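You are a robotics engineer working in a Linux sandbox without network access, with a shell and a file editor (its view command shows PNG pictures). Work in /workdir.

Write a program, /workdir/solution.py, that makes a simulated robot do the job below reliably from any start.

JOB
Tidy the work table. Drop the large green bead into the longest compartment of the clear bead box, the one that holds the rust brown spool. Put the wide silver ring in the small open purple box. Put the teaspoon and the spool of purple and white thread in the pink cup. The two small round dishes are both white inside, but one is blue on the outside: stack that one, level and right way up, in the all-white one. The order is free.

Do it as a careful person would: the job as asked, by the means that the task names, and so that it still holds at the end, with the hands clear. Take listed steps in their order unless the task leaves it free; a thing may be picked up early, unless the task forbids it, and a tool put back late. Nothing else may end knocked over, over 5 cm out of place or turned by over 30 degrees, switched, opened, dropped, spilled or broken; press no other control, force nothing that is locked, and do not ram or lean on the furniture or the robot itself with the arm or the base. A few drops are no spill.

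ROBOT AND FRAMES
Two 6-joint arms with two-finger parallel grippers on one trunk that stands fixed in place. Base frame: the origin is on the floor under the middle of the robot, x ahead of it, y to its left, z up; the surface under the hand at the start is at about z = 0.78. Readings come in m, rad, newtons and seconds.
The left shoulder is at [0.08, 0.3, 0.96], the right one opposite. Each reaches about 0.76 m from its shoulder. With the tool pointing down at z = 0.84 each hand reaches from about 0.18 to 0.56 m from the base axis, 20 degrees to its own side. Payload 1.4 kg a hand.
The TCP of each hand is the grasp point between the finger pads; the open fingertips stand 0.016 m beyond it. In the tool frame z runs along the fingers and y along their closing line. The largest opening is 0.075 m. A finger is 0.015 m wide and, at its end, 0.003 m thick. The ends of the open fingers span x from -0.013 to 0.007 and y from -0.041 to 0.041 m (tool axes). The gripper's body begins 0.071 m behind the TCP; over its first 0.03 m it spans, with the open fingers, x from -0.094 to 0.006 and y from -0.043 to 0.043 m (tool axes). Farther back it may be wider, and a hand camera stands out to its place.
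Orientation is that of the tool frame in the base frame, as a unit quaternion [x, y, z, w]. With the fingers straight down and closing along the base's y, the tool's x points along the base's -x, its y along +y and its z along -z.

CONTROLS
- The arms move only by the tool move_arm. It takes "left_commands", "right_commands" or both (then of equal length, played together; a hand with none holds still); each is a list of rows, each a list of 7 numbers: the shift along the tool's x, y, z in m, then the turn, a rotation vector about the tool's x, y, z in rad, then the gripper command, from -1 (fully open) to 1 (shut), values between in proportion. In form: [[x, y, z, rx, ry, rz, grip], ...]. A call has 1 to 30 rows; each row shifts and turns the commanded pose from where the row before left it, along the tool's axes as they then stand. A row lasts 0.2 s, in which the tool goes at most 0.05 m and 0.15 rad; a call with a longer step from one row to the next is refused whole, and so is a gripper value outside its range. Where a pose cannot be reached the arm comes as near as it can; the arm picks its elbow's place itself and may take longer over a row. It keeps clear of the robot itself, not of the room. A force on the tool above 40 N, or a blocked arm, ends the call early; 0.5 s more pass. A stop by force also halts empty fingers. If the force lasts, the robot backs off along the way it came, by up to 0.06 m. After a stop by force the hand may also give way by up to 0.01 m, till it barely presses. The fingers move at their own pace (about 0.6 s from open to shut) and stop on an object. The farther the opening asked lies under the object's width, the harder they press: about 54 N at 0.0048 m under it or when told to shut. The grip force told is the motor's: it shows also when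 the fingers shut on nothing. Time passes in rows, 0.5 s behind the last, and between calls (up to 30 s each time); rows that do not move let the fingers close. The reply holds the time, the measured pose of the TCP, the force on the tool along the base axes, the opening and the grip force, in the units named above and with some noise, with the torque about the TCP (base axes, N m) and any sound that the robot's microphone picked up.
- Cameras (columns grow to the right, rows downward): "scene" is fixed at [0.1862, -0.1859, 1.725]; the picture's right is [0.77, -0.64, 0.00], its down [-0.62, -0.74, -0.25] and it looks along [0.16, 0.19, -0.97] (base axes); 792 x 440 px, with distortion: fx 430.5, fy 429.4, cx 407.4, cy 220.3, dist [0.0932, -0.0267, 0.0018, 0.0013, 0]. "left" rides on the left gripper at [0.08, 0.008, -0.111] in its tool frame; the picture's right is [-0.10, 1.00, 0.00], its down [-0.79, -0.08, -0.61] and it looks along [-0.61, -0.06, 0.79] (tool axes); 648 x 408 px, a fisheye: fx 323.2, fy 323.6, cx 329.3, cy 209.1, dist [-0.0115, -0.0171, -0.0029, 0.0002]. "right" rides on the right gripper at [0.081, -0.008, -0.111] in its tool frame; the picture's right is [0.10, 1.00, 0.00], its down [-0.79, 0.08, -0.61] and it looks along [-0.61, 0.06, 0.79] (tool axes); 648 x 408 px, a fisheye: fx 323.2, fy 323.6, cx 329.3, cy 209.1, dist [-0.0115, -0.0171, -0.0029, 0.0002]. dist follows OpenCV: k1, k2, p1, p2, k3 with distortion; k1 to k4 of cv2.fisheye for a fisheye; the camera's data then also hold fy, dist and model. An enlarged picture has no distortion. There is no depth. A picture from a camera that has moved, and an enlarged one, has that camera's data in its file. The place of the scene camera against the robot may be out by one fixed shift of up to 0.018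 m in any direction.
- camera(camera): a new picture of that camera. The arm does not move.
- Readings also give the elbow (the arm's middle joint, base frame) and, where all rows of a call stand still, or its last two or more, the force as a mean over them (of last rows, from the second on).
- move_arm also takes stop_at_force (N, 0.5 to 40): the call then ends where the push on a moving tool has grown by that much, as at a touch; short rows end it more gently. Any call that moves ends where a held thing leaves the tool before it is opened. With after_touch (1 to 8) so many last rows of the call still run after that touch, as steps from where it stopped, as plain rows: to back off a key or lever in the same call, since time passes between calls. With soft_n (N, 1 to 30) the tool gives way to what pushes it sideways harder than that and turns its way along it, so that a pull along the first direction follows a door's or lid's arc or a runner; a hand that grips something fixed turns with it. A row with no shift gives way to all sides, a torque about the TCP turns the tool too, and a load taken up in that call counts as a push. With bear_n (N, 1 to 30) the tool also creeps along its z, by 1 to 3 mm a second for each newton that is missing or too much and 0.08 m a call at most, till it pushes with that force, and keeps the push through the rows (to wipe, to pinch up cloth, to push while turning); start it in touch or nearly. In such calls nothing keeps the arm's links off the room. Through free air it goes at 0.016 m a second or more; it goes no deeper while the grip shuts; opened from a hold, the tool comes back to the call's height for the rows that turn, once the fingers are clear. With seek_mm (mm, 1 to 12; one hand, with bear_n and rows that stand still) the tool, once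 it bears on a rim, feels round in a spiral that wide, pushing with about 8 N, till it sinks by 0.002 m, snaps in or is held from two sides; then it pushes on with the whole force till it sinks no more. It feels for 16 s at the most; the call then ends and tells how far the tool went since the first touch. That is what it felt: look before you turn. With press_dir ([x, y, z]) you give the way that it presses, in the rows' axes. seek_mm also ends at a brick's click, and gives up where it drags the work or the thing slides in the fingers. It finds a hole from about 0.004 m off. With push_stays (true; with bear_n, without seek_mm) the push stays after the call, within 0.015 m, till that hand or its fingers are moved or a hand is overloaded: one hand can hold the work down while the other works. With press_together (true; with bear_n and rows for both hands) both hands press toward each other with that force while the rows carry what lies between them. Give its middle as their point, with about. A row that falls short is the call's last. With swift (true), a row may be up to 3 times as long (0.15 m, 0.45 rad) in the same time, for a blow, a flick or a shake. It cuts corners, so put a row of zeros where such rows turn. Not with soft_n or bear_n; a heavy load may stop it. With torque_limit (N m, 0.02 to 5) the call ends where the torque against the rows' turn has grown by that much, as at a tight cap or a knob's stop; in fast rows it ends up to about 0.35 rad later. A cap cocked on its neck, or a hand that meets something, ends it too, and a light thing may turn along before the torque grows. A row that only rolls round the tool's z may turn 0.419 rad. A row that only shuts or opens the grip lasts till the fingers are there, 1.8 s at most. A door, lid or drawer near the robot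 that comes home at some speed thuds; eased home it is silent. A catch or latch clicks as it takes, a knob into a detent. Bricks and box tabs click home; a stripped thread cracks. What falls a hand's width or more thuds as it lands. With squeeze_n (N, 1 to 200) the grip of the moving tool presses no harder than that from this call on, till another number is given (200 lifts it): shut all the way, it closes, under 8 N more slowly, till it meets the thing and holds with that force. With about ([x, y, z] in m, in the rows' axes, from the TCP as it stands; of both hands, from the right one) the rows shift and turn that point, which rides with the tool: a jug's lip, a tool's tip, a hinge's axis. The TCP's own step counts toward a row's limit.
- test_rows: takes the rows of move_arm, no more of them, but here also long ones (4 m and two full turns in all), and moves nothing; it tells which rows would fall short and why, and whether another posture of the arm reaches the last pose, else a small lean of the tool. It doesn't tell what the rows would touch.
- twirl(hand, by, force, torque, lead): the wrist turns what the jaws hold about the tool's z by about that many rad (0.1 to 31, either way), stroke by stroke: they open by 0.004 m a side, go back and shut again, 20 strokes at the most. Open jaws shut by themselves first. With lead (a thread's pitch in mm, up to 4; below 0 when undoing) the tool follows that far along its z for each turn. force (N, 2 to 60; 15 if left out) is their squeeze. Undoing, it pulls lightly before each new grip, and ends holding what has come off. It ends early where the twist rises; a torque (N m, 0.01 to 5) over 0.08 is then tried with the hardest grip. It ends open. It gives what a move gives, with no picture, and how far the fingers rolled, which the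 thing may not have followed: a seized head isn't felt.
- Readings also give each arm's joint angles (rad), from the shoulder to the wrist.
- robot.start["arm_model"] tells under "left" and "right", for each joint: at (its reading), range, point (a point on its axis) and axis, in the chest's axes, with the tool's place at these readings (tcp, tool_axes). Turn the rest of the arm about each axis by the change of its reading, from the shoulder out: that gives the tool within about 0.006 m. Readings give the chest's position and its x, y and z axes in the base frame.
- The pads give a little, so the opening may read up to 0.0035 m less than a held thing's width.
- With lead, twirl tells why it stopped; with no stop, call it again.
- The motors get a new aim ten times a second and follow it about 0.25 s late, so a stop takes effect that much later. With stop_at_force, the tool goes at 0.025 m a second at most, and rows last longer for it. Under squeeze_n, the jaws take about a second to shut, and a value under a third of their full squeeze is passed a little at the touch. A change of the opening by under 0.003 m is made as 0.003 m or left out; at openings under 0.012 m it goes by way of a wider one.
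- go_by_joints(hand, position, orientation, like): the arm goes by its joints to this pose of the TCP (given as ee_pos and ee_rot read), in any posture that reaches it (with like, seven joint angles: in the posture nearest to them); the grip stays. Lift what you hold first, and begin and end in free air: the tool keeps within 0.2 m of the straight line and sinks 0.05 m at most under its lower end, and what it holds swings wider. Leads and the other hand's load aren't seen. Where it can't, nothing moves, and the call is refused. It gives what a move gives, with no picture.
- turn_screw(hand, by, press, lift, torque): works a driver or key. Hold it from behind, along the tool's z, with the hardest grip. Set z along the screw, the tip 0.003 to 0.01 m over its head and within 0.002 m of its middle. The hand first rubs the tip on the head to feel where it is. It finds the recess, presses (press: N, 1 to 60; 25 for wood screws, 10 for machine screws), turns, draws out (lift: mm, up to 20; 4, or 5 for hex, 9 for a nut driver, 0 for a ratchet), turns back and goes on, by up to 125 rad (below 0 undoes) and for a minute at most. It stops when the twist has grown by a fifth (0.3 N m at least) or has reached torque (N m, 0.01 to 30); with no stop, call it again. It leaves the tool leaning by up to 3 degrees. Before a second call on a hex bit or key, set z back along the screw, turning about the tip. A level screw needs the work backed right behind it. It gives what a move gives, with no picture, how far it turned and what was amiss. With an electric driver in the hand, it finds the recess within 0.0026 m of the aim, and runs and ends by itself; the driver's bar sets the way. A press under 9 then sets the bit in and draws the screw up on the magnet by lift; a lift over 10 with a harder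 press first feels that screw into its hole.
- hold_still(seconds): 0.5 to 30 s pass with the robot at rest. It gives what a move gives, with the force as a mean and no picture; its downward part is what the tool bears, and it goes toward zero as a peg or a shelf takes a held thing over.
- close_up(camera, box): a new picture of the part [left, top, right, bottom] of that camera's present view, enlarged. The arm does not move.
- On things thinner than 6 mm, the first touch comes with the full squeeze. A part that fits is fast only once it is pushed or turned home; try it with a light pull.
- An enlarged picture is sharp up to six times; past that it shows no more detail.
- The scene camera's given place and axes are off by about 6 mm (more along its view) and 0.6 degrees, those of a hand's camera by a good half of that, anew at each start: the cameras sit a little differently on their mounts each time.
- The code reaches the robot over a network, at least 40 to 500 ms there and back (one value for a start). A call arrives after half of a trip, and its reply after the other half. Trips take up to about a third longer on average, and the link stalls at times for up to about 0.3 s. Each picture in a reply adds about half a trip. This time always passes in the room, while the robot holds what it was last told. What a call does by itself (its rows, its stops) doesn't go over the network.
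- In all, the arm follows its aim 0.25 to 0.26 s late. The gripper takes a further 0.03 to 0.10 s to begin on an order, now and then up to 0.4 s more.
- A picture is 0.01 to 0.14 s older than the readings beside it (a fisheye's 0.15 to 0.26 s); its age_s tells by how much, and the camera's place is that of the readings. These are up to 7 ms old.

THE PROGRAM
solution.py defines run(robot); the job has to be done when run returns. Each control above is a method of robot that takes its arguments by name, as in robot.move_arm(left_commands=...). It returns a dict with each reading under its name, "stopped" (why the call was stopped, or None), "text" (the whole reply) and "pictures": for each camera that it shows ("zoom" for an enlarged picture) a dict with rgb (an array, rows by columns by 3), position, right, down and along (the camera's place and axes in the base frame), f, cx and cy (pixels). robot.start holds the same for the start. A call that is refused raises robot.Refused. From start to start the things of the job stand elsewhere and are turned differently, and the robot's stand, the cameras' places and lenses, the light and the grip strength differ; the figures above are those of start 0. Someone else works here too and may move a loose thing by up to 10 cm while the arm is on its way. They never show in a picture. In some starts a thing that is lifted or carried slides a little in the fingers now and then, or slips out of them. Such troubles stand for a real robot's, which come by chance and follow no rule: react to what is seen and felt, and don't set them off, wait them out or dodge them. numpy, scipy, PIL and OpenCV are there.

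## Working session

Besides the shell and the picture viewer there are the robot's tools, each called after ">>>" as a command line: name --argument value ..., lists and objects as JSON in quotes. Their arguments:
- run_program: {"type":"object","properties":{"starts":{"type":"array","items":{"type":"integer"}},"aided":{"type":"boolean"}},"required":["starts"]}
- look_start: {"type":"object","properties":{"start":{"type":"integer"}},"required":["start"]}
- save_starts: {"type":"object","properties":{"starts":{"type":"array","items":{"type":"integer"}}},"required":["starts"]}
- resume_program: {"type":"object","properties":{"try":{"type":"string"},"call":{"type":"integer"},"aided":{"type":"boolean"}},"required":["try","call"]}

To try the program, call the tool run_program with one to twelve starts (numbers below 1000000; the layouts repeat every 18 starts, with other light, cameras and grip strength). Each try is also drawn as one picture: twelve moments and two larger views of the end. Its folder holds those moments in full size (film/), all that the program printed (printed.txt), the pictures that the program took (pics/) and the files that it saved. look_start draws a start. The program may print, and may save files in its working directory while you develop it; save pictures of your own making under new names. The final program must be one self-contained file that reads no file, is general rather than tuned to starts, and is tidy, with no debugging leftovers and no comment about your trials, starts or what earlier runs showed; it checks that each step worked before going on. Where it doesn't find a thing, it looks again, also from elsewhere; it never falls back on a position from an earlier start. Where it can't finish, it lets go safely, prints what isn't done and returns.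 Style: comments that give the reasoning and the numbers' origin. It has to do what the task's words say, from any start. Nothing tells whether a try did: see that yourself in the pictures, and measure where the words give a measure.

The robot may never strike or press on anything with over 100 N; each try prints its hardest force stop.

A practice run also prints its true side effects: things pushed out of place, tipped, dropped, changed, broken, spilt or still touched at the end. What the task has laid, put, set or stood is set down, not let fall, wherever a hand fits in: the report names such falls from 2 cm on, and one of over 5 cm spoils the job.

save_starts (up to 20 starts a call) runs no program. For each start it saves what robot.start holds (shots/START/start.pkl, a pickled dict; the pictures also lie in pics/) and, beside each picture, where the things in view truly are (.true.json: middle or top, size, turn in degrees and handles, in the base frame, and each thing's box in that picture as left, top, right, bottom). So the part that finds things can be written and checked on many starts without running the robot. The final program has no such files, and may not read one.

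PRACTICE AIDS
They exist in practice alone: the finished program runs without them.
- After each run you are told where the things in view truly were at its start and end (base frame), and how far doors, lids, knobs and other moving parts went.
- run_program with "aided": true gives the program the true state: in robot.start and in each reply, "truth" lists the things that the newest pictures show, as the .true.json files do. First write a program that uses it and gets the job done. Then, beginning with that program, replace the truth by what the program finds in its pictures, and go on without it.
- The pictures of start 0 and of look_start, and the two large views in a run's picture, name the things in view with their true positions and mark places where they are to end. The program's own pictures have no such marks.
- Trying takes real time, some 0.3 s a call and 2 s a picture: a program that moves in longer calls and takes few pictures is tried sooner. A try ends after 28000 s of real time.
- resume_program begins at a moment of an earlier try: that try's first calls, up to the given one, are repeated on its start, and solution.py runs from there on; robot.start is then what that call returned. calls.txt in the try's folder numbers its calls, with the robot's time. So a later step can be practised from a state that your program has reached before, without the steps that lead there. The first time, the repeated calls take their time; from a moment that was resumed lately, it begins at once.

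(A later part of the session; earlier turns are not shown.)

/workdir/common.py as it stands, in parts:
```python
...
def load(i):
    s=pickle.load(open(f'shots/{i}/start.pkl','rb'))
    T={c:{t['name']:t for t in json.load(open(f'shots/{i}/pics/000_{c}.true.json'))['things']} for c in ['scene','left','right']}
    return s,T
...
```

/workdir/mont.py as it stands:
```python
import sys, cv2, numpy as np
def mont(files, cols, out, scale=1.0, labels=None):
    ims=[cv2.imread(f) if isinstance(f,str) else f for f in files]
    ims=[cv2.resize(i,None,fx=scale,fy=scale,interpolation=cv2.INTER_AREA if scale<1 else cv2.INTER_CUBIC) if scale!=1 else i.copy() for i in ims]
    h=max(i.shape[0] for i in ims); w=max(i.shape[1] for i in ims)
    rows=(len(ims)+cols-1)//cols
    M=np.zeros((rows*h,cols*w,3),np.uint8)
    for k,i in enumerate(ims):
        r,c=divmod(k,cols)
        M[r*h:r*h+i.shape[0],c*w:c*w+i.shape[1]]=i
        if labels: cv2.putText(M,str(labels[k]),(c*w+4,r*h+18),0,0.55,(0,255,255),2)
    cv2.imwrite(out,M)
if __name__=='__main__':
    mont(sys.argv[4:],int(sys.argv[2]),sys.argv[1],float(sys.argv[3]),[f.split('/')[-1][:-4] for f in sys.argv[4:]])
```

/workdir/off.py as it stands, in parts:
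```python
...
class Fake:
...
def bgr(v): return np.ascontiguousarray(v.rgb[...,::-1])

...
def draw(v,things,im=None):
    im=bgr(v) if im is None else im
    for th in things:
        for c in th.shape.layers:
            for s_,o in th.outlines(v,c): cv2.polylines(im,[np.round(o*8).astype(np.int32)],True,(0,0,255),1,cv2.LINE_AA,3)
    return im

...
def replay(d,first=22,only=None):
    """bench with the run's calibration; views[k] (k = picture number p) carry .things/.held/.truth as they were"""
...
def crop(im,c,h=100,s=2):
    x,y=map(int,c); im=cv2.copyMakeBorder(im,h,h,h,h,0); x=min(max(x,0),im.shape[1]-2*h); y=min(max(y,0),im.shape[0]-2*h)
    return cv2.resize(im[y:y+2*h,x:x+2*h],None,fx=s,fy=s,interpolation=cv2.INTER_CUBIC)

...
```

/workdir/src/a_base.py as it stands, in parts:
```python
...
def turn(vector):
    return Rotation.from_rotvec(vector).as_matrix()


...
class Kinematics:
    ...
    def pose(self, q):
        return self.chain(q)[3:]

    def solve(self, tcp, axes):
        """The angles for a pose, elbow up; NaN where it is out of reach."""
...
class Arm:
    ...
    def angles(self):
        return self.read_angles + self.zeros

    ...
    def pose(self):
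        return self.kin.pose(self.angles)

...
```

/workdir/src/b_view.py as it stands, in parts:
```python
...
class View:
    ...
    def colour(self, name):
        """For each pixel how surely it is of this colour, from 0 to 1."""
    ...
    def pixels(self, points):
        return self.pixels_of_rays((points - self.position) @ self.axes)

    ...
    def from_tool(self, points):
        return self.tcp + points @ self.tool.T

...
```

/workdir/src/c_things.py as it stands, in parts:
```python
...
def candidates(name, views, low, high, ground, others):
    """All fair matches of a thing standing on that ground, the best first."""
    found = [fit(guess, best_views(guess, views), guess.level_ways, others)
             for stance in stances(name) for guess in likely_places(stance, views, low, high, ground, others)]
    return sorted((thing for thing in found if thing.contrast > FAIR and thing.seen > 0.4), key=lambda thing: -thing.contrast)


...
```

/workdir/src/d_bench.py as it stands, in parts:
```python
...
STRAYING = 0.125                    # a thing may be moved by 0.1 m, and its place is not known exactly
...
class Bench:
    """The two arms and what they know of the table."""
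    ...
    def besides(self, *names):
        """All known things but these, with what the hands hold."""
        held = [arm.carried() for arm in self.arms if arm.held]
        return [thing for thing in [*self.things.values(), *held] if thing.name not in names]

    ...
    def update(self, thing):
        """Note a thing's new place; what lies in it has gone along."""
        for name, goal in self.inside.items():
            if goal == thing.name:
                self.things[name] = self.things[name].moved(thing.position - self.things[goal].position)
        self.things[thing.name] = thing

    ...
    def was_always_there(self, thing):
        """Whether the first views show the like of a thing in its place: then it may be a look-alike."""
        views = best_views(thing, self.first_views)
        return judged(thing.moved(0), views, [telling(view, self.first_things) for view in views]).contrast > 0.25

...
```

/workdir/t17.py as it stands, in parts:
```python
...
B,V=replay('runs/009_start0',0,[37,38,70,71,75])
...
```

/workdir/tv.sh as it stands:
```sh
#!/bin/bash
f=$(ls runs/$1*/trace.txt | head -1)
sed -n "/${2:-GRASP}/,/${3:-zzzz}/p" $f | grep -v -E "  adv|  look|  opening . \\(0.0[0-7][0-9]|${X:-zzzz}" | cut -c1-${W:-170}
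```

View /workdir/runs/014_start16/film.png

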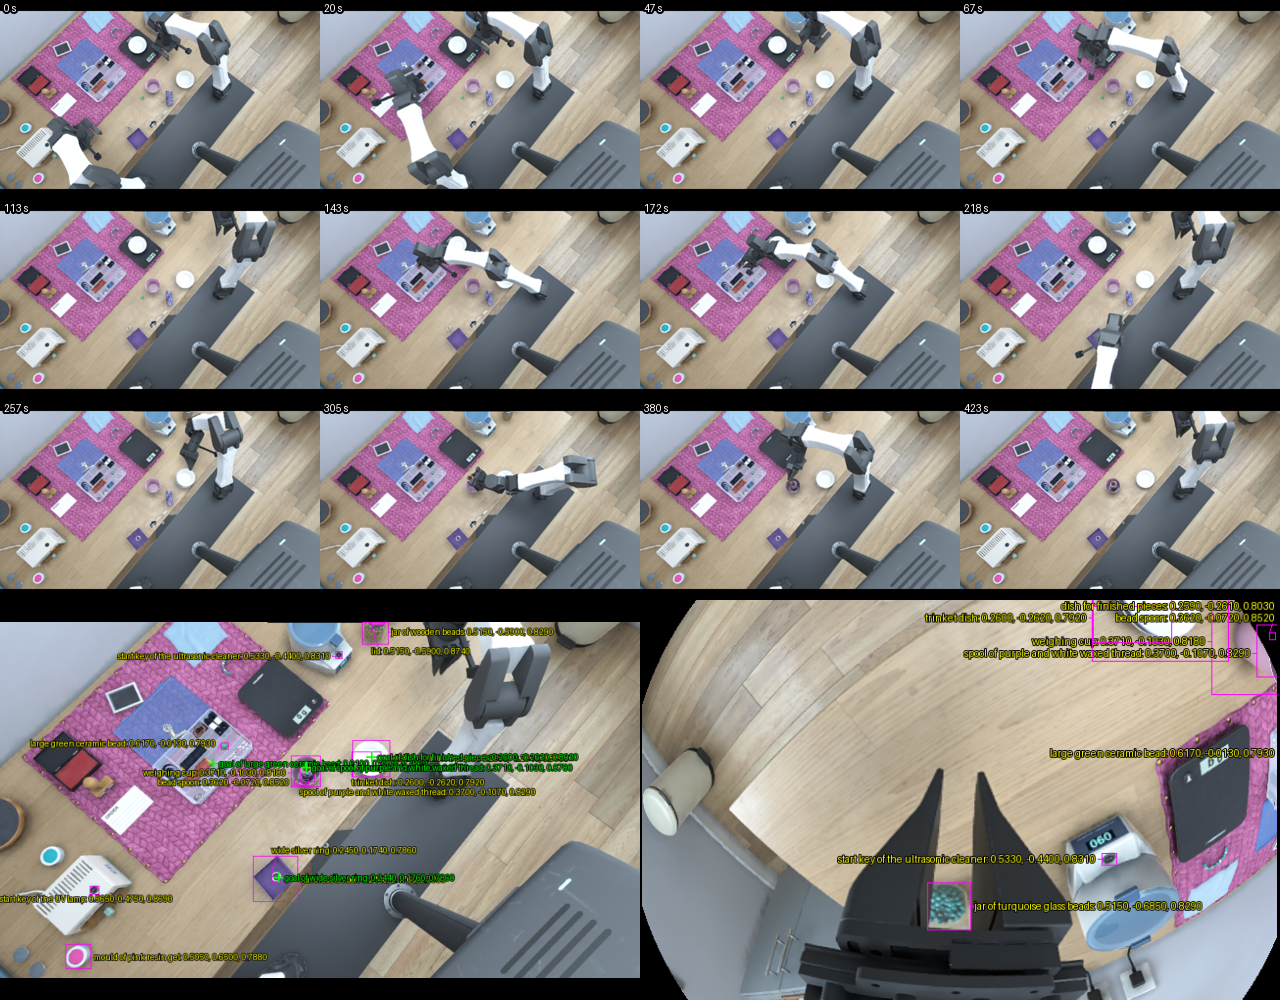

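```bash
cd /workdir && cat dev/log.py off.py show.py lg.py; X="PLACE|prospect|follow_up True" ./tv.sh 013_start7 "GRASP blue" "GRASP spool"; grep -n -B8 -A3 BLOCKED runs/013_start7/trace.txt | cut -c1-150 | head -60
```

```text
# ---- development only
import pickle, time, traceback
LOG = []
class Logged:
    def __init__(s, robot):
        s._r = robot; s.start = robot.start; s.Refused = robot.Refused; s.n = 0; s.truth = {}
        s.note_truth(robot.start)
        LOG.append(('start', 0, {}, s.strip(robot.start)))
    def note_truth(s, r):
        t = r.get('truth')
        if t:
            for k in (t['things'] if isinstance(t, dict) and 'things' in t else t):
                if isinstance(k, dict): s.truth[k['name']] = k
    def strip(s, r):
        d = {k: v for k, v in r.items() if k not in ('pictures',)}
        d['pictures'] = {c: {k: v for k, v in p.items() if k != 'rgb'} for c, p in r.get('pictures', {}).items()}
        return d
    def __getattr__(s, name):
        f = getattr(s._r, name)
        def call(**kw):
            r = f(**kw); s.n += 1; s.note_truth(r)
            LOG.append((name, s.n, kw, s.strip(r)))
            return r
        return call
def note(*a):
    LOG.append(('note', 0, {}, a))
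def dev_run(robot, body):
    R = Logged(robot); t0 = time.process_time()
    try: body(R)
    except Exception: print(traceback.format_exc()[-900:])
    finally:
        pickle.dump(LOG, open('log.pkl', 'wb')); print('calls', R.n, 'cpu %.0f' % (time.process_time() - t0))
"""offline: load a logged run and rebuild arms/views"""
import pickle, glob, sys, time, cv2, numpy as np
from mont import mont
def source():
    return ''.join(open(f).read() for f in sorted(glob.glob('/workdir/src/[a-j]_*.py')))
exec(compile(source(),'sol','exec'))
NAMES={'large green ceramic bead':'bead','wide silver ring':'ring','flat bracelet box':'box','long cell of the bead box':'cell','bead spoon':'spoon','weighing cup':'cup','spool of purple and white waxed thread':'spool','dish for finished pieces':'blue','trinket dish':'white'}
class Fake:
    class Refused(Exception): pass
    def __init__(s,st): s.start=st
def truth_of(r):
    t=r.get('truth') or []
    if isinstance(t,dict): t=t.get('things',t)
    return {NAMES.get(k['name'],k['name']):k for k in t}
def load_run(d,limit=None):
    log=pickle.load(open(d+'/log.pkl','rb')); rd=dict(log[0][3]); rb=Fake(log[0][3])
    arms={n:Arm(rb,n,rd) for n in('left','right')}; views=[]; T=truth_of(log[0][3])
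    files=sorted(f for f in glob.glob(d+'/pics/*.png') if not f.split('/')[-1].startswith('000') and not f.endswith('scene.png') and not f.endswith('zoom.png'))
    k=0
    for name,n,kw,r in log[1:]:
        if name=='note': continue
        if name=='camera':
            c=kw['camera']
            if c=='scene': continue
            p=dict(r['pictures'][c]); p['rgb']=cv2.imread(files[k])[...,::-1].copy()
            v=View(arms[c],p); v.file=files[k]; v.n=n; k+=1; T.update(truth_of(r)); v.truth=dict(T); views.append(v)
            if limit and k>=limit: break
        elif name in('move_arm','hold_still'): rd.update(r)
    return log,list(arms.values()),views,T
def pos(t): return np.array(t.get('centre') or t['top'])
def bgr(v): return np.ascontiguousarray(v.rgb[...,::-1])

def calibrated(d):
    import os
    log,arms,views,T=load_run(d,22); f=d+'/cal.pkl'
    if not os.path.exists(f):
        calibrate(arms,views); pickle.dump(([(a.offsets,a.mount,a.kin.shift) for a in arms],[v.play for v in views]),open(f,'wb'))
    A,P=pickle.load(open(f,'rb'))
    for a,x in zip(arms,A): a.offsets,a.mount,a.kin.shift=x
    for v,p in zip(views,P): v.play=p; v.place()
    return log,arms,views,T
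PAL=dict(wood=(60,110,140),white=(255,255,255),green=(0,255,0),pink=(190,160,255),mat=(160,0,160),rust=(0,60,255),purple=(200,0,80),thread=(255,200,0),navy=(255,0,0),yellow=(0,255,255),black=(40,40,40))
def classpic(v):
    return (np.clip(sum(v.colour(k)[...,None]*np.float32(c) for k,c in PAL.items()),0,255)*v.clear[...,None]).astype(np.uint8)

TN={'bead':'bead','ring':'ring','purple box':'box','cup':'cup','spool':'spool','spoon':'spoon','white dish':'white','blue dish':'blue','bead box':'cell'}
def err(th,T):
    t=T[TN[th.name]]; p=th.at(np.array([0,CELL_Y,0])) if th.name=='bead box' else th.middle
    e=(p-pos(t))*1000; e[2]=(th.position[2]-(t['foot_top_z'][0] if 'foot_top_z' in t else .784))*1000
    P=th.shape.period; dy=np.degrees((heading_of(th.axes[:,0])-rad(t['yaw'])+P/2)%P-P/2) if P else 0
    return '(%.1f %.1f %.1f|%.0f c%.2f s%.2f)'%(*e,dy,th.contrast,th.seen)
def draw(v,things,im=None):
    im=bgr(v) if im is None else im
    for th in things:
        for c in th.shape.layers:
            for s_,o in th.outlines(v,c): cv2.polylines(im,[np.round(o*8).astype(np.int32)],True,(0,0,255),1,cv2.LINE_AA,3)
    return im

def bench_of(d):
    log,arms,views,T=calibrated(d); B=Bench(arms[0].robot); B.arms=arms
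    for a in arms:
        q=posture(a,*PARKED); a.aim=q-a.zeros; a.readings[a.name+'_joint angles']=np.insert(a.aim,2,0)
    B.take_stock(views)
    return B,views,T
def clutter_pic(B):
    h=(B.clutter<0).sum(2); im=cv2.applyColorMap((h*20).clip(0,255).astype(np.uint8),cv2.COLORMAP_JET); im[h==0]=255
    im=cv2.resize(im,None,fx=6,fy=6,interpolation=cv2.INTER_NEAREST)
    for th in B.things.values():
        p=(th.at(th.shape.points)[:,:2]-REACH_LOW)/VOXEL*6+3; cv2.polylines(im,[cv2.convexHull(p[:,::-1].astype(np.int32))],True,(0,0,0))
    return im

def replay(d,first=22,only=None):
    """bench with the run's calibration; views[k] (k = picture number p) carry .things/.held/.truth as they were"""
    log=pickle.load(open(d+'/log.pkl','rb')); S=pickle.load(open(d+'/bench.pkl','rb')); B=Bench(Fake(log[0][3])); rd=B.arms[0].readings
    arms={a.name:a for a in B.arms}
    for a,x in zip(B.arms,S['cal']): a.offsets,a.mount,a.kin.shift=x
    B.mat,B.scale=[mkslab(x) for x in S.get('slabs',(None,None))]; B.clutter=S['clutter']; B.things={n:Thing(n,*v) for n,v in S['things'].items()}
    files=sorted(f for f in glob.glob(d+'/pics/*.png') if not f.split('/')[-1].startswith('000') and not f.endswith('scene.png') and not f.endswith('zoom.png'))
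    k=0; views={}; T=truth_of(log[0][3]); st=None
    for name,n,kw,r in log[1:]:
        if name=='note':
            if r[0]=='state': st=r[1]
            if r[0]=='play' and k in views:
                v=views[k]; v.play=r[1]; v.place(); v.arm.play=r[1]; v.held={x[0]:Thing(*x).out_of(*arms[a].pose) for a,x in st['held'].items()}
            if r[0]=='play': arms[c].play=r[1]
        elif name=='camera':
            c=kw['camera']; T.update(truth_of(r)); k+=1
            if (k>first and (only is None or k in only)) or arms[c].wood is None:
                p=dict(r['pictures'][c]); p['rgb']=cv2.imread(files[k-1])[...,::-1].copy()
                v=View(arms[c],p); v.file=files[k-1]; v.n=n; v.k=k; v.truth=dict(T)
                v.things={n:Thing(n,*x) for n,x in st['things'].items()}
                v.held={x[0]:Thing(*x).out_of(*arms[a].pose) for a,x in st['held'].items()}
                v.held_own={x[0]:(arms[a],arms[a].pose,Thing(*x)) for a,x in st['held'].items()}
                v.readings=dict(rd)
                if k>first: views[k]=v
        elif name in('move_arm','hold_still'): rd.update(r)
    return B,views
def crop(im,c,h=100,s=2):
    x,y=map(int,c); im=cv2.copyMakeBorder(im,h,h,h,h,0); x=min(max(x,0),im.shape[1]-2*h); y=min(max(y,0),im.shape[0]-2*h)
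    return cv2.resize(im[y:y+2*h,x:x+2*h],None,fx=s,fy=s,interpolation=cv2.INTER_CUBIC)

def mkslab(x):
    if x is None: return None
    s=Slab.__new__(Slab); s.__dict__.update(x); return s
"""show.py run out-cols k k k[:colour] ..."""
exec(open('off.py').read())
d=glob.glob('runs/'+sys.argv[1]+'*')[0]; ks=[a.split(':') for a in sys.argv[3:]]
B,V=replay(d,0,[int(k[0]) for k in ks]); ims=[]
for k in ks:
    v=V[int(k[0])]
    if len(k)==1: ims.append(draw(v,[*v.things.values(),*v.held.values()]))
    elif k[1]=='raw': ims.append(bgr(v))
    elif k[1]=='c': ims.append(classpic(v))
    else: ims.append(cv2.cvtColor((np.clip(v.colour(k[1]),0,1)*v.clear*255).astype(np.uint8),cv2.COLOR_GRAY2BGR))
mont(ims,int(sys.argv[2]),'v/s.png',1 if int(sys.argv[2])<3 else 0.75,sys.argv[3:])
import pickle,sys,glob,numpy as np
d=glob.glob('runs/'+sys.argv[1]+'*')[0]; log=pickle.load(open(d+'/log.pkl','rb'))
a,b=int(sys.argv[2]),int(sys.argv[3])
for name,n,kw,r in log:
    if name=='move_arm' and a<=n<=b:
        h='left' if 'left_commands' in kw else 'right'
        t=r['text']; extra=[l for l in t.split('\n') if not any(l.startswith(k) for k in ('t:','left_','right_','chest','truth'))]
        print(n,h[0],len(kw[h+'_commands']),np.round(r[h+'_ee_pos'],3),np.round(r[h+'_joint angles'],2),np.round(r[h+'_ft_force']),' | '.join(extra)[:int(sys.argv[4]) if len(sys.argv)>4 else 260])
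121 p36 235.4 GRASP blue dish 9 right [ 0.703 -0.103  0.827] h15 t48 camz+74 cpu0
134 p38 256.8 BLOCKED r (-5.0 -0.4 -7.8) lead (-10.0 -3.9 -5.3) z0.8353 F [-7. -3.  3.]
134 p38 256.8 SETBACK in take something is in the way to the blue dish
140 p38 269.3 find_again blue dish
184 p51 337.2 found False blue dish [ 0.757 -0.085  0.826] c0.92 s0.95 err(-6.9 -1.5 12.3)
184 p51 337.2 find_again white dish
192 p53 351.6 found True white dish [ 0.495 -0.232  0.792] c0.93 s1.00 err(-1.7 -0.5 0.0)
201 p56 364.5 DONE blue dish False blue dish [ 0.757 -0.085  0.826] c0.92 s0.95 err(-6.9 -1.5 12.3)
203 p56 369.4 GRASP spool -inf right [ 0.511 -0.032  0.806] h-1 t17 camz+87 cpu1
328 p83 606.0 GRASP blue dish 9 right [ 0.703 -0.102  0.827] h22 t48 camz+74 cpu0
344 p85 629.1   opening r (0.0, 45) 0.0104 42.6 [ 0.7117 -0.1007  0.8266]
347 p85 633.9 SETBACK in travel the right arm was stopped: stopped in row 5 (right hand): the held thing left the tool; the commanded pose is now the measured one
351 p85 640.8 find_again blue dish
357 p87 650.2 found True blue dish [ 0.703 -0.118  0.826] c0.84 s1.00 err(-1.2 0.4 12.3)
359 p87 656.3 GRASP blue dish 9 right [ 0.649 -0.136  0.827] h22 t48 camz+74 cpu0
371 p89 674.4 BLOCKED r (-5.2 -0.1 -7.9) lead (1.8 3.1 -3.0) z0.8354 F [-6. -2.  1.]
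371 p89 674.4 SETBACK in take something is in the way to the blue dish
377 p89 685.5 find_again blue dish
383 p91 695.0 found True blue dish [ 0.711 -0.113  0.826] c0.82 s1.00 err(-1.7 0.8 12.3)
385 p91 701.6 GRASP blue dish 9 right [ 0.661 -0.139  0.827] h22 t48 camz+74 cpu0
398 p93 721.7   opening r (0.0, 45) 0.0105 42.4 [ 0.6621 -0.139   0.8288]
402 p94 728.4 HOLD moved 7.8 turn 5.9 blue dish [ 0.498 -0.227  0.872] c0.72 s0.00 err(0.0 -0.5 12.8) tilt 5 5
407 p95 735.6 HOLD moved 1.7 turn 0.2 blue dish [ 0.495 -0.234  0.842] c0.81 s0.00 err(0.1 -0.8 12.6) tilt 1 1
412 p96 742.8 RELEASE blue dish [ 0.495 -0.232  0.82 ] c0.00 s0.00 err(-0.8 -0.4 11.6) low0.795 tilt 1
420 p98 753.8 DONE blue dish True blue dish [ 0.496 -0.238  0.815] c0.90 s0.00 err(-0.8 -0.6 11.9)
66-122 p36 236.8   opening r (0.017,) 0.0168 0.0 [ 0.254  -0.5145  0.9817]
67-125 p37 242.0   look r (-1.3 -0.7 -2.0)
68-125 p37 242.0 follow_up True blue dish [ 0.757 -0.084  0.826] c0.90 s1.00 err(-0.6 0.9 12.3)
69-128 p37 247.7   adv r (-0.9 1.5 -0.1) lead (-12.3 -3.9 -4.6) z0.8544 F [1. 1. 0.]
70-129 p38 247.7   look r (-1.6 0.3 -2.0)
71-129 p38 247.7 follow_up True blue dish [ 0.757 -0.085  0.826] c0.92 s0.95 err(-0.9 0.5 12.3)
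72-131 p38 251.2   adv r (0.1 0.4 0.7) lead (-8.9 -1.3 8.6) z0.8536 F [-2. -1. -2.]
73-133 p38 254.7   adv r (0.2 -1.3 -0.3) lead (-10.0 0.2 15.3) z0.8358 F [ 6.  2. -2.]
74:134 p38 256.8 BLOCKED r (-5.0 -0.4 -7.8) lead (-10.0 -3.9 -5.3) z0.8353 F [-7. -3.  3.]
75-134 p38 256.8 SETBACK in take something is in the way to the blue dish
76-140 p38 269.3 find_again blue dish
77-143 p39 275.6   look r (0.0 0.0 0.0)
--
227-360 p87 657.5   opening r (0.017,) 0.017 0.0 [ 0.2478 -0.5092  0.9791]
228-363 p88 661.5   look r (-2.0 -2.1 0.1)
229-363 p88 661.5 follow_up True blue dish [ 0.705 -0.119  0.826] c0.96 s1.00 err(0.9 -0.7 12.3)
230-365 p88 666.1   adv r (-0.5 0.6 0.1) lead (2.7 1.5 11.1) z0.8541 F [ 2.  0. -2.]
231-366 p89 666.1   look r (-1.7 -2.6 -2.1)
232-366 p89 666.1 follow_up True blue dish [ 0.705 -0.119  0.826] c0.80 s0.94 err(0.7 -0.7 12.3)
233-368 p89 669.4   adv r (-0.3 0.0 1.6) lead (-0.6 0.2 -10.1) z0.8527 F [-8. -1.  1.]
234-370 p89 672.5   adv r (0.6 0.2 0.3) lead (0.6 1.8 11.0) z0.8352 F [ 3.  1. -3.]
235:371 p89 674.4 BLOCKED r (-5.2 -0.1 -7.9) lead (1.8 3.1 -3.0) z0.8354 F [-6. -2.  1.]
236-371 p89 674.4 SETBACK in take something is in the way to the blue dish
237-377 p89 685.5 find_again blue dish
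238-380 p90 691.6   look r (-1.0 -0.6 -3.0)
```

```bash
cd /workdir && cat fric2.py | head -50; cat > jl.py <<'E'
"""jl.py run a b: commanded joints vs read joints per call"""
exec(open('off.py').read())
def joint_log(d):
    log=pickle.load(open(d+'/log.pkl','rb')); B=Bench(Fake(log[0][3])); arms={a.name:a for a in B.arms}
    cmd={n:a.kin.pose(a.read_angles) for n,a in arms.items()}; rd=B.arms[0].readings; out=[]
    for name,n,kw,r in log[1:]:
        if name!='move_arm': continue
        h='left' if 'left_commands' in kw else 'right'; a=arms[h]; p,R=cmd[h]; q0=a.read_angles; c0=a.kin.solve(p,R)
        for row in kw[h+'_commands']:
            p=p+R@row[:3]; R=R@turn(row[3:6])
        rd.update(r); c=a.kin.solve(p,R); q=a.read_angles
        out.append((n,h,len(kw[h+'_commands']),c0,c,q0,q,a.kin.pose(q)[0],np.array(r[h+'_ft_force']),bool(r['stopped'])))
        cmd[h]=a.kin.pose(q) if r['stopped'] or 'out of reach' in r['text'] else (p,R)
    return out
if __name__=='__main__':
    d=glob.glob('runs/'+sys.argv[1]+'*')[0]
    f=lambda v:' '.join('%6.1f'%(1000*x) for x in v)
    for n,h,k,c0,c,q0,q,p,F,s in joint_log(d):
        if int(sys.argv[2])<=n<=int(sys.argv[3]): print(n,h[0],'%2d'%k,'dc',f((c-c0)[:4]),'| dq',f((q-q0)[:4]),'| c-q',f(c-q),p.round(4))
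E
python3 jl.py 013_start7 124 135; python3 jl.py 013_start7 333 344;  python3 jl.py 013_start7 362 371
```

```text
exec(open('fric.py').read().split("if __name__")[0])
np.set_printoptions(precision=1,suppress=True,linewidth=160)
for run in ('009_start0','010_start2','010_start7','010_start12','010_start16'):
  for h in ('left','right'):
    kin,S,st=series('runs/'+run,h); rows=[[] for _ in range(6)]
    for p,s in zip(S,S[1:]):
        if s['gf']>10 and s['op']<0.012 and h=='right': continue
        path=np.vstack([p['qc'],s['path']]); e,w,hub,tcp,ax=kin.chain(s['qm'])
        sh=kin.base; r=lambda a,b:np.hypot(*(a-kin.base)[:2])-np.hypot(*(b-kin.base)[:2])
        hand=(tcp+hub)/2
        tau=[0,0.5*r(e,sh)+0.8*r(w,sh)+r(hand,sh),0.8*r(w,e)+r(hand,e),r(hand,w),0,0]
        for j in range(6):
            x=path[:,j]; d=np.diff(x); d=d[np.abs(d)>1e-4]
            if not len(d): continue
            sg=np.sign(d[-1]); k=len(d)
            while k>0 and np.sign(d[k-1])==sg: k-=1
            if abs(d[k:].sum())>0.05: rows[j].append((sg,tau[j],1000*(s['qc'][j]-s['qm'][j])))
    out=[]
    for j in range(6):
        a=np.array(rows[j]); s_,t,y=a.T
        if j in(1,2,3):
            t0={1:0.8,2:0.5,3:0.08}[j]; A=np.c_[np.ones_like(s_),s_,(t-t0)/t0,s_*(t-t0)/t0]
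        else: A=np.c_[np.ones_like(s_),s_]
        c=np.linalg.lstsq(A,y,rcond=None)[0]; out.append('%s/%.1f'%(c,np.std(y-A@c)))
    print(run[-3:],h[0],len(rows[1]),' '.join(out))
124 r 21 dc 1237.9  540.7 -210.6 -1209.1 | dq 1238.0  529.0 -208.0 -1192.0 | c-q   -2.0    9.4   -0.4  -13.8    3.0   -7.4 [ 0.6579 -0.1115  0.9193]
126 r  8 dc   -6.1  143.6  -31.1 -131.3 | dq   -6.0  141.0  -26.0 -133.0 | c-q   -2.1   11.9   -5.5  -12.1    6.2    3.7 [ 0.6749 -0.1091  0.8676]
127 r  2 dc    4.5  -44.4   25.8  -11.3 | dq    4.0  -10.0    5.0   -9.0 | c-q   -1.6  -22.4   15.4  -14.4    5.1    0.3 [ 0.675  -0.1069  0.8734]
128 r  2 dc   -2.4   31.1    4.7    1.9 | dq   -2.0    3.0    9.0   -5.0 | c-q   -2.0    5.6   11.0   -7.6   -0.1   -2.4 [ 0.6738 -0.1088  0.8688]
130 r  3 dc   -1.5  -24.7    5.0   -0.7 | dq   -2.0   -2.0    9.0   -3.0 | c-q   -1.5  -17.0    7.0   -5.3    3.4   -1.4 [ 0.6727 -0.1107  0.8669]
131 r  2 dc    2.0    9.9  -16.7    5.1 | dq    2.0    0.0   -4.0    3.0 | c-q   -1.5   -7.2   -5.7   -3.2    3.4    1.1 [ 0.6728 -0.1092  0.868 ]
132 r  8 dc  -10.8  144.2 -161.2   40.2 | dq   -7.0  122.0 -160.0   30.0 | c-q   -5.4   15.0   -6.9    7.0   -3.5   -6.8 [ 0.6956 -0.1044  0.8516]
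133 r  2 dc    7.7  -43.4   24.2  -10.5 | dq    4.0   -6.0   15.0   -6.0 | c-q   -1.7  -22.4    2.3    2.5    2.0   -3.1 [ 0.6929 -0.1021  0.8504]
134 r  7 dc   -7.2   98.0  -97.3   32.4 | dq   -6.0   54.0  -90.0   16.0 | c-q   -2.9   21.6   -5.0   18.9    2.7   -1.4 [ 0.7064 -0.1009  0.8501]
135 r  5 dc    8.4  -96.4  100.7  -33.7 | dq    6.0  -56.0   85.0   -7.0 | c-q   -0.5  -18.9   10.7   -7.8    5.1    1.8 [ 0.693  -0.1023  0.8521]
333 r  8 dc   27.6  186.4  -86.2 -103.1 | dq   24.0  188.0  -89.0 -101.0 | c-q    1.0   13.5   -3.1  -12.5    3.8    2.6 [ 0.6861 -0.1148  0.8724]
334 r  2 dc    4.7  -42.7   28.3  -12.9 | dq    5.0   -5.0    8.0  -20.0 | c-q    0.7  -24.3   17.2   -5.4   -3.9   -0.1 [ 0.6864 -0.1107  0.8762]
335 r  2 dc   -0.1   14.3    5.7   12.7 | dq    0.0    2.0   11.0    9.0 | c-q    0.6  -12.0   11.9   -1.8    1.7   -3.2 [ 0.6823 -0.1115  0.8687]
337 r  2 dc    5.5   18.0  -23.2   -0.3 | dq    4.0    0.0   -2.0   -2.0 | c-q    2.1    6.0   -9.3   -0.1    5.5   -0.7 [ 0.6827 -0.1095  0.8698]
338 r  2 dc   -0.3    0.2   -6.0    3.1 | dq    0.0   -2.0  -14.0    4.0 | c-q    1.8    8.2   -1.3   -0.9    1.7   -3.2 [ 0.6856 -0.1089  0.8761]
339 r  2 dc    0.0    8.8   18.4   -6.0 | dq    2.0    4.0    0.0    0.0 | c-q   -0.1   13.0   17.1   -7.0    1.7   -3.3 [ 0.6848 -0.1077  0.8736]
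340 r  6 dc    9.4  131.2 -183.0   55.5 | dq    8.0  134.0 -173.0   50.0 | c-q    1.3   10.2    7.1   -1.4    8.8    4.6 [ 0.7034 -0.0991  0.8506]
341 r  2 dc   -4.2  -50.0   31.9  -28.1 | dq   -1.0  -12.0   20.0   -8.0 | c-q   -1.9  -27.8   19.0  -21.5    3.6    5.9 [ 0.7021 -0.1011  0.8512]
342 r  2 dc    0.9   22.7   -7.3   -5.7 | dq    1.0    2.0    5.0  -14.0 | c-q   -2.0   -7.1    6.8  -13.2   -4.0    4.0 [ 0.7025 -0.1001  0.8505]
343 r  6 dc    4.9   80.1  -98.4   46.2 | dq    2.0   62.0  -93.0   33.0 | c-q    0.9   11.0    1.3    0.0    3.3    4.1 [ 0.7115 -0.0968  0.843 ]
344 r  1 dc    0.0    0.0    0.0    0.0 | dq    0.0    2.0   -7.0    5.0 | c-q    0.9    9.0    8.3   -5.0    3.3    2.1 [ 0.7122 -0.0967  0.8437]
362 r 15 dc  974.9  318.3  158.1 -1358.9 | dq  973.0  291.0  159.0 -1349.0 | c-q    1.3   18.9    1.4   -2.9   -6.6    3.2 [ 0.6011 -0.152   0.9333]
364 r  8 dc    8.9  199.9  -62.2 -148.7 | dq    7.0  203.0  -49.0 -148.0 | c-q    3.2   15.8  -11.8   -3.6    2.6    1.0 [ 0.6238 -0.1463  0.8666]
365 r  2 dc   -1.4  -33.4    2.5    5.2 | dq    0.0   -2.0   -2.0   -2.0 | c-q    1.8  -15.5   -7.3    3.5   -5.4   -0.5 [ 0.6248 -0.1458  0.869 ]
367 r  2 dc   -1.7   -8.5    6.7    2.3 | dq   -2.0  -11.0    0.0    5.0 | c-q    2.1  -13.1   -0.6    0.8   -5.0   -1.1 [ 0.6245 -0.1456  0.8747]
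368 r  2 dc    1.8   38.6   -0.0   -7.5 | dq    2.0    9.0    4.0  -12.0 | c-q    1.9   16.5   -4.6    5.3    4.7    1.4 [ 0.6242 -0.1448  0.8701]
369 r  6 dc   12.3  102.2 -116.5   12.9 | dq    8.0  107.0 -112.0    5.0 | c-q    6.2   11.7   -9.1   13.2    9.2   10.7 [ 0.644  -0.1379  0.8511]
370 r  2 dc    2.0  -40.7   11.5    3.8 | dq    4.0   -7.0   -2.0   18.0 | c-q    4.1  -22.0    4.5   -1.0    5.2   10.9 [ 0.6427 -0.1368  0.8527]
371 r  6 dc    4.7   82.4  -58.7  -18.2 | dq    3.0   41.0  -51.0  -26.0 | c-q    5.9   19.4   -3.2    6.7    1.2    5.2 [ 0.6562 -0.1331  0.8533]
```

```bash
cd /workdir && grep -H -E "opening . \(0.0, 45\)|BLOCKED|HOLD.*blue" runs/01[0-3]*/trace.txt | cut -c6-190
```

```text
010_start12/trace.txt:137 p36 245.3   opening r (0.0, 45) 0.0099 43.5 [ 0.556  -0.2028  0.8281]
010_start16/trace.txt:132 p36 249.0   opening r (0.0, 45) 0.0018 52.3 [ 0.5554 -0.2561  0.8319]
010_start16/trace.txt:153 p40 285.8   opening r (0.0, 45) 0.0018 51.8 [ 0.558  -0.2309  0.8314]
010_start2/trace.txt:223 p77 471.1   opening r (0.0, 45) 0.0096 45.2 [ 0.7036 -0.1729  0.8288]
010_start7/trace.txt:273 p64 559.0   opening r (0.0, 45) 0.0001 0.1 [ 0.7064 -0.1038  0.8374]
010_start7/trace.txt:298 p68 607.9   opening r (0.0, 45) 0.0 39.1 [ 0.674  -0.1168  0.8291]
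010_start7/trace.txt:324 p72 658.3   opening r (0.0, 45) 0.0109 44.4 [ 0.6703 -0.1146  0.8275]
010_start7/trace.txt:380 p87 766.4   opening l (0.0, 45) 0.0 0.0 [0.7741 0.3961 0.8114]
013_start12/trace.txt:148 p42 267.4   opening r (0.0, 45) 0.0099 42.6 [ 0.5535 -0.2033  0.829 ]
013_start12/trace.txt:152 p43 275.3 HOLD moved 4.1 turn 0.4 blue dish [ 0.371 -0.384  0.871] c0.73 s0.00 err(0.5 -1.1 12.6) tilt 3 3
013_start12/trace.txt:158 p44 282.3 HOLD moved 0.9 turn 0.2 blue dish [ 0.37  -0.384  0.844] c0.78 s0.00 err(1.1 -1.3 12.7) tilt 0 1
013_start16/trace.txt: 68 p25 145.9 BLOCKED r (1.5 0.8 -10.2) lead (-8.6 -5.7 17.8) z0.8893 F [-5. -1. -2.]
013_start16/trace.txt: 75 p26 155.3 BLOCKED r (-2.1 -1.5 -8.0) lead (-9.1 -3.1 8.4) z0.8872 F [-7. -1.  0.]
013_start16/trace.txt:146 p40 263.6 BLOCKED r (-5.4 0.6 -8.0) lead (-4.3 -3.9 3.1) z0.8364 F [-4.  0.  3.]
013_start16/trace.txt:174 p44 306.2   opening r (0.0, 45) 0.0101 39.7 [ 0.5595 -0.2218  0.8297]
013_start16/trace.txt:178 p45 314.4 HOLD moved 5.6 turn 1.4 blue dish [ 0.264 -0.262  0.87 ] c0.77 s0.00 err(-1.6 2.0 13.0) tilt 5 5
013_start16/trace.txt:183 p46 320.7 HOLD moved 0.7 turn 0.1 blue dish [ 0.26  -0.261  0.844] c0.78 s0.00 err(-0.1 1.4 13.4) tilt 0 0
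013_start2/trace.txt:193 p58 343.4   opening r (0.0, 45) 0.0098 44.7 [ 0.7048 -0.1737  0.829 ]
013_start2/trace.txt:197 p59 348.9 HOLD moved 4.5 turn 3.4 blue dish [ 0.489 -0.301  0.891] c0.72 s0.00 err(2.9 0.7 14.5) tilt 3 3
013_start2/trace.txt:203 p60 357.0 HOLD moved 3.6 turn 0.6 blue dish [ 0.477 -0.304  0.844] c0.78 s0.00 err(4.5 -1.7 12.7) tilt 1 1
013_start7/trace.txt:134 p38 256.8 BLOCKED r (-5.0 -0.4 -7.8) lead (-10.0 -3.9 -5.3) z0.8353 F [-7. -3.  3.]
013_start7/trace.txt:344 p85 629.1   opening r (0.0, 45) 0.0104 42.6 [ 0.7117 -0.1007  0.8266]
013_start7/trace.txt:371 p89 674.4 BLOCKED r (-5.2 -0.1 -7.9) lead (1.8 3.1 -3.0) z0.8354 F [-6. -2.  1.]
013_start7/trace.txt:398 p93 721.7   opening r (0.0, 45) 0.0105 42.4 [ 0.6621 -0.139   0.8288]
013_start7/trace.txt:402 p94 728.4 HOLD moved 7.8 turn 5.9 blue dish [ 0.498 -0.227  0.872] c0.72 s0.00 err(0.0 -0.5 12.8) tilt 5 5
013_start7/trace.txt:407 p95 735.6 HOLD moved 1.7 turn 0.2 blue dish [ 0.495 -0.234  0.842] c0.81 s0.00 err(0.1 -0.8 12.6) tilt 1 1
```

```bash
cd /workdir && cat > t19.py <<'E'
exec(open('off.py').read())
ims=[]
for run,ks in (('013_start7',[93,94,96]),('013_start12',[42,43])):
    B,V=replay('runs/'+run,0,ks)
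    for k in ks:
        v=V[k]; ims.append(crop(bgr(v),v.pixels(v.from_tool(np.array([0,0,0.008]))),70,3))
import os
fs=sorted(f for f in glob.glob('runs/010_start16/pics/*.png') if not f.split('/')[-1].startswith('000'))
im=cv2.imread(fs[40]); ims.append(crop(im,(330,190),70,3))
mont(ims,3,'v/s.png',1,['']*6)
E
python3 t19.py
```

```text
(no output)
```

View /workdir/v/s.png

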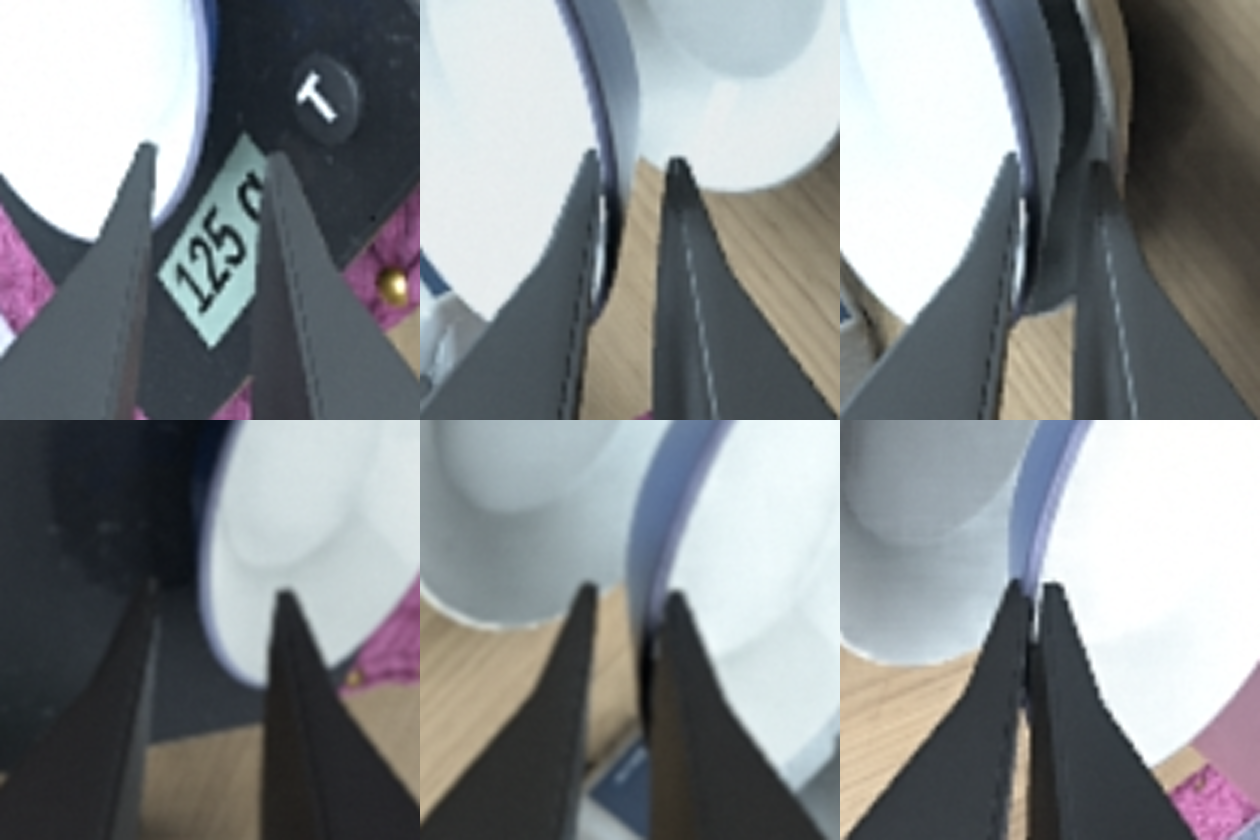

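```bash
cd /workdir && cat > t20.py <<'E'
exec(open('off.py').read())
B,V=replay('runs/013_start7',0,list(range(1,23))+[39,40,41])
B.first_views=[V[k] for k in range(1,23)]; B.first_things=list(B.things.values())
B.things=V[39].things
print(vars(B.scale))
last=B.things['blue dish'].middle
for ks in ([39,40],[39,40,41]):
    vs=[V[k] for k in ks]
    c=candidates('blue dish',vs,last[:2]-STRAYING,last[:2]+STRAYING,B.ground,B.besides('blue dish'))
    print([(t.position.round(3),round(t.contrast,2),round(t.seen,2),B.was_always_there(t)) for t in c])
mont([draw(V[k],c) for k in (39,40,41)]+[cv2.cvtColor((V[k].colour('white')*255).astype(np.uint8),cv2.COLOR_GRAY2BGR) for k in (39,40,41)],3,'v/s.png',0.75,['']*6)
E
python3 t20.py; sed -n '/find_again blue/,/found False/p' runs/013_start7/trace.txt | head -30
```

```text
{'middle': array([ 0.73799992, -0.082     ,  0.80229879]), 'half': array([0.10699999, 0.08499999]), 'axes': array([[1., 0., 0.],
       [0., 1., 0.],
       [0., 0., 1.]])}
[]
[(array([ 0.772, -0.084,  0.802]), np.float64(0.45), np.float64(1.0), np.True_)]
140 p38 269.3 find_again blue dish
143 p39 275.6   look r (0.0 0.0 0.0)
146 p40 279.2   look r (0.0 0.0 0.0)
150 p41 288.4   look r (0.0 0.0 0.0)
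155 p42 296.9   look l (0.0 -0.6 -0.4)
158 p43 300.9   look l (-1.6 0.7 -0.5)
161 p44 304.1   look l (0.2 1.1 -0.7)
164 p45 308.6   look l (0.7 -0.6 -1.2)
167 p46 313.1   look l (0.5 -0.2 -0.9)
172 p47 320.8   look r (1.4 0.3 -0.8)
175 p48 324.9   look r (-1.1 -1.8 -0.3)
178 p49 328.2   look r (-0.4 -1.1 -1.1)
181 p50 332.7   look r (-0.7 0.3 -0.2)
184 p51 337.2   look r (0.3 0.3 -0.5)
184 p51 337.2 found False blue dish [ 0.757 -0.085  0.826] c0.92 s0.95 err(-6.9 -1.5 12.3)
351 p85 640.8 find_again blue dish
354 p86 646.6   look r (-1.2 -0.4 -1.8)
357 p87 650.2   look r (-0.3 -1.7 -2.8)
357 p87 650.2 found True blue dish [ 0.703 -0.118  0.826] c0.84 s1.00 err(-1.2 0.4 12.3)
359 p87 656.3 GRASP blue dish 9 right [ 0.649 -0.136  0.827] h22 t48 camz+74 cpu0
360 p87 657.5   opening r (0.017,) 0.017 0.0 [ 0.2478 -0.5092  0.9791]
363 p88 661.5   look r (-2.0 -2.1 0.1)
363 p88 661.5 follow_up True blue dish [ 0.705 -0.119  0.826] c0.96 s1.00 err(0.9 -0.7 12.3)
365 p88 666.1   adv r (-0.5 0.6 0.1) lead (2.7 1.5 11.1) z0.8541 F [ 2.  0. -2.]
366 p89 666.1   look r (-1.7 -2.6 -2.1)
366 p89 666.1 follow_up True blue dish [ 0.705 -0.119  0.826] c0.80 s0.94 err(0.7 -0.7 12.3)
368 p89 669.4   adv r (-0.3 0.0 1.6) lead (-0.6 0.2 -10.1) z0.8527 F [-8. -1.  1.]
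370 p89 672.5   adv r (0.6 0.2 0.3) lead (0.6 1.8 11.0) z0.8352 F [ 3.  1. -3.]
371 p89 674.4 BLOCKED r (-5.2 -0.1 -7.9) lead (1.8 3.1 -3.0) z0.8354 F [-6. -2.  1.]
371 p89 674.4 SETBACK in take something is in the way to the blue dish
```

View /workdir/v/s.png

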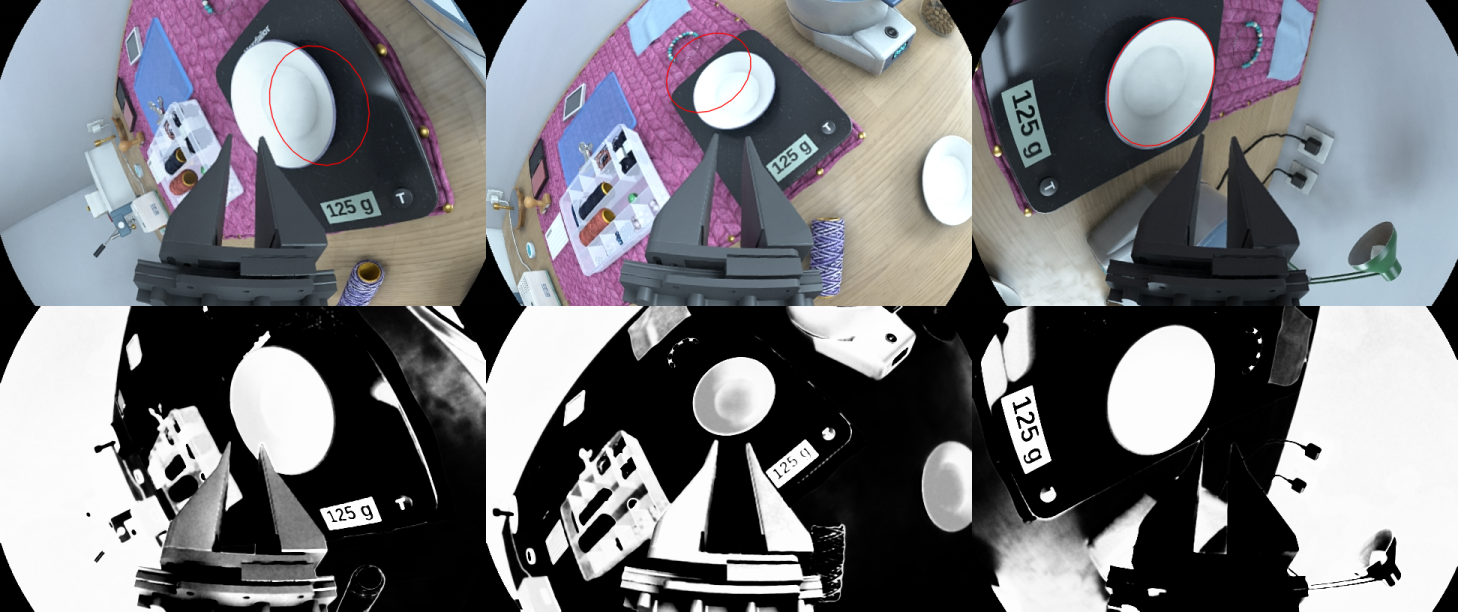

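```bash
cd /workdir && python3 lg.py 013_start7 135 150 200; python3 jl.py 013_start7 135 150; cat > t21.py <<'E'
exec(open('off.py').read())
B,V=replay('runs/013_start7',0,[37,38,39,40,41,47])
for k,v in V.items():
    if k>30: print(k,v.n,v.file,v.seat[0].round(4),v.angles.round(2),v.position.round(3))
E
python3 t21.py; python3 show.py 013_start7 3 39 40 41 47 86 87
```

```text
135 r 5 [ 0.693 -0.103  0.852] [ 0.39  1.02  0.    1.18  0.03  1.67 -1.44] [ 5.  2. -1.] right joints allow a turn about the tool's z of: [3.491, -0.524]
136 r 5 [ 0.671 -0.111  0.867] [ 0.39  0.91  0.    1.34 -0.    1.68 -1.43] [ 5.  2. -2.] right joints allow a turn about the tool's z of: [3.491, -0.524]
137 r 3 [ 0.672 -0.108  0.866] [ 0.4   0.92  0.    1.32  0.01  1.68 -1.43] [-7. -3.  1.] right joints allow a turn about the tool's z of: [3.491, -0.524]
138 r 9 [ 0.65  -0.116  0.927] [ 0.4   0.72  0.    1.42  0.08  1.68 -1.43] [ 6.  1. -1.] right joints allow a turn about the tool's z of: [3.491, -0.524]
140 r 21 [ 0.256 -0.51   0.973] [-0.8   0.23  0.    1.6   1.32  1.58 -0.11] [ 3. -2.  1.] right joints allow a turn about the tool's z of: [2.269, -1.92]
142 r 26 [ 0.749 -0.094  0.946] [ 0.28  1.2   0.    0.51  0.51  1.27 -1.8 ] [-16.  -4.  -1.] right joints allow a turn about the tool's z of: [0.0, -0.175]
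145 r 9 [ 0.627 -0.059  0.933] [ 0.63  0.98  0.    0.99  0.54  2.25 -1.81] [8. 6. 0.] right joints allow a turn about the tool's z of: [1.222, -0.175]
148 r 30 [ 0.712 -0.104  0.959] [0.28 0.99 0.   0.77 0.55 1.79 1.74] [-12.  -4.  -1.] right joints allow a turn about the tool's z of: [0.175, -0.349]
149 r 3 [ 0.743 -0.097  0.92 ] [0.28 1.16 0.   0.66 0.42 1.78 1.8 ] [-12.  -3.  -1.] right joints allow a turn about the tool's z of: [0.175, -0.349]
135 r  5 dc    8.4  -96.4  100.7  -33.7 | dq    6.0  -56.0   85.0   -7.0 | c-q   -0.5  -18.9   10.7   -7.8    5.1    1.8 [ 0.693  -0.1023  0.8521]
136 r  5 dc    3.8 -119.0  160.6  -39.9 | dq    1.0 -117.0  161.0  -36.0 | c-q    2.3  -20.8   10.3  -11.7    3.7    6.2 [ 0.6714 -0.1117  0.8661]
137 r  3 dc    4.9   42.6  -27.7   17.9 | dq    6.0    9.0  -18.0   10.0 | c-q    1.2   12.7    0.6   -3.8   -0.3    3.3 [ 0.6721 -0.1072  0.8659]
138 r  9 dc    2.3 -225.9  112.7   82.2 | dq    1.0 -192.0  103.0   73.0 | c-q    2.6  -21.1   10.3    5.4    5.8    1.6 [ 0.6501 -0.1159  0.9266]
140 r 21 dc -1210.2 -490.7  175.0 1238.8 | dq -1199.0 -496.0  176.0 1238.0 | c-q   -8.6  -15.9    9.3    6.2   -8.9    6.4 [ 0.2558 -0.5101  0.9731]
142 r 26 dc 1083.8 1003.9 -1103.3 -803.3 | dq 1077.0  969.0 -1094.0 -810.0 | c-q   -1.9   19.0    0.0   12.9   -6.1   -9.5 [ 0.7495 -0.0938  0.9457]
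145 r  9 dc  351.5 -252.2  500.0   11.5 | dq  349.0 -219.0  487.0   28.0 | c-q    0.6  -14.2   13.0   -3.6   10.7   -5.3 [ 0.6274 -0.0585  0.9322]
148 r 30 dc -349.9   38.6 -242.1    9.0 | dq -347.0   13.0 -225.0    9.0 | c-q   -2.2   11.5   -4.1   -3.5   -1.2    6.9 [ 0.7118 -0.1048  0.9595]
149 r  3 dc   -4.8  171.7 -132.2 -104.9 | dq   -3.0  165.0 -107.0 -121.0 | c-q   -4.0   18.2  -29.2   12.6   -2.9    3.5 [ 0.7432 -0.0976  0.9206]
37 125 runs/013_start7/pics/150_right.png [ 0.0807 -0.0085 -0.11  ] [ 0.4   0.78  1.34  0.15  1.67 -1.43] [ 0.611 -0.219  0.988]
38 129 runs/013_start7/pics/154_right.png [ 0.0806 -0.0079 -0.1096] [ 0.4   0.91  1.32  0.    1.67 -1.43] [ 0.624 -0.215  0.934]
39 143 runs/013_start7/pics/170_right.png [ 0.0809 -0.0021 -0.1063] [ 0.28  1.2   0.51  0.51  1.27 -1.8 ] [ 0.742 -0.213  1.002]
40 146 runs/013_start7/pics/174_right.png [ 0.0812 -0.009  -0.1107] [ 0.63  0.98  0.99  0.54  2.25 -1.81] [ 0.59  -0.082  1.058]
41 150 runs/013_start7/pics/178_right.png [ 0.0805 -0.0076 -0.1096] [0.28 1.16 0.66 0.42 1.78 1.8 ] [ 0.655 -0.011  0.97 ]
47 172 runs/013_start7/pics/202_right.png [ 0.0794 -0.0077 -0.1105] [-0.02  0.01  1.8   1.34  1.57 -0.02] [ 0.21  -0.318  1.102]
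```

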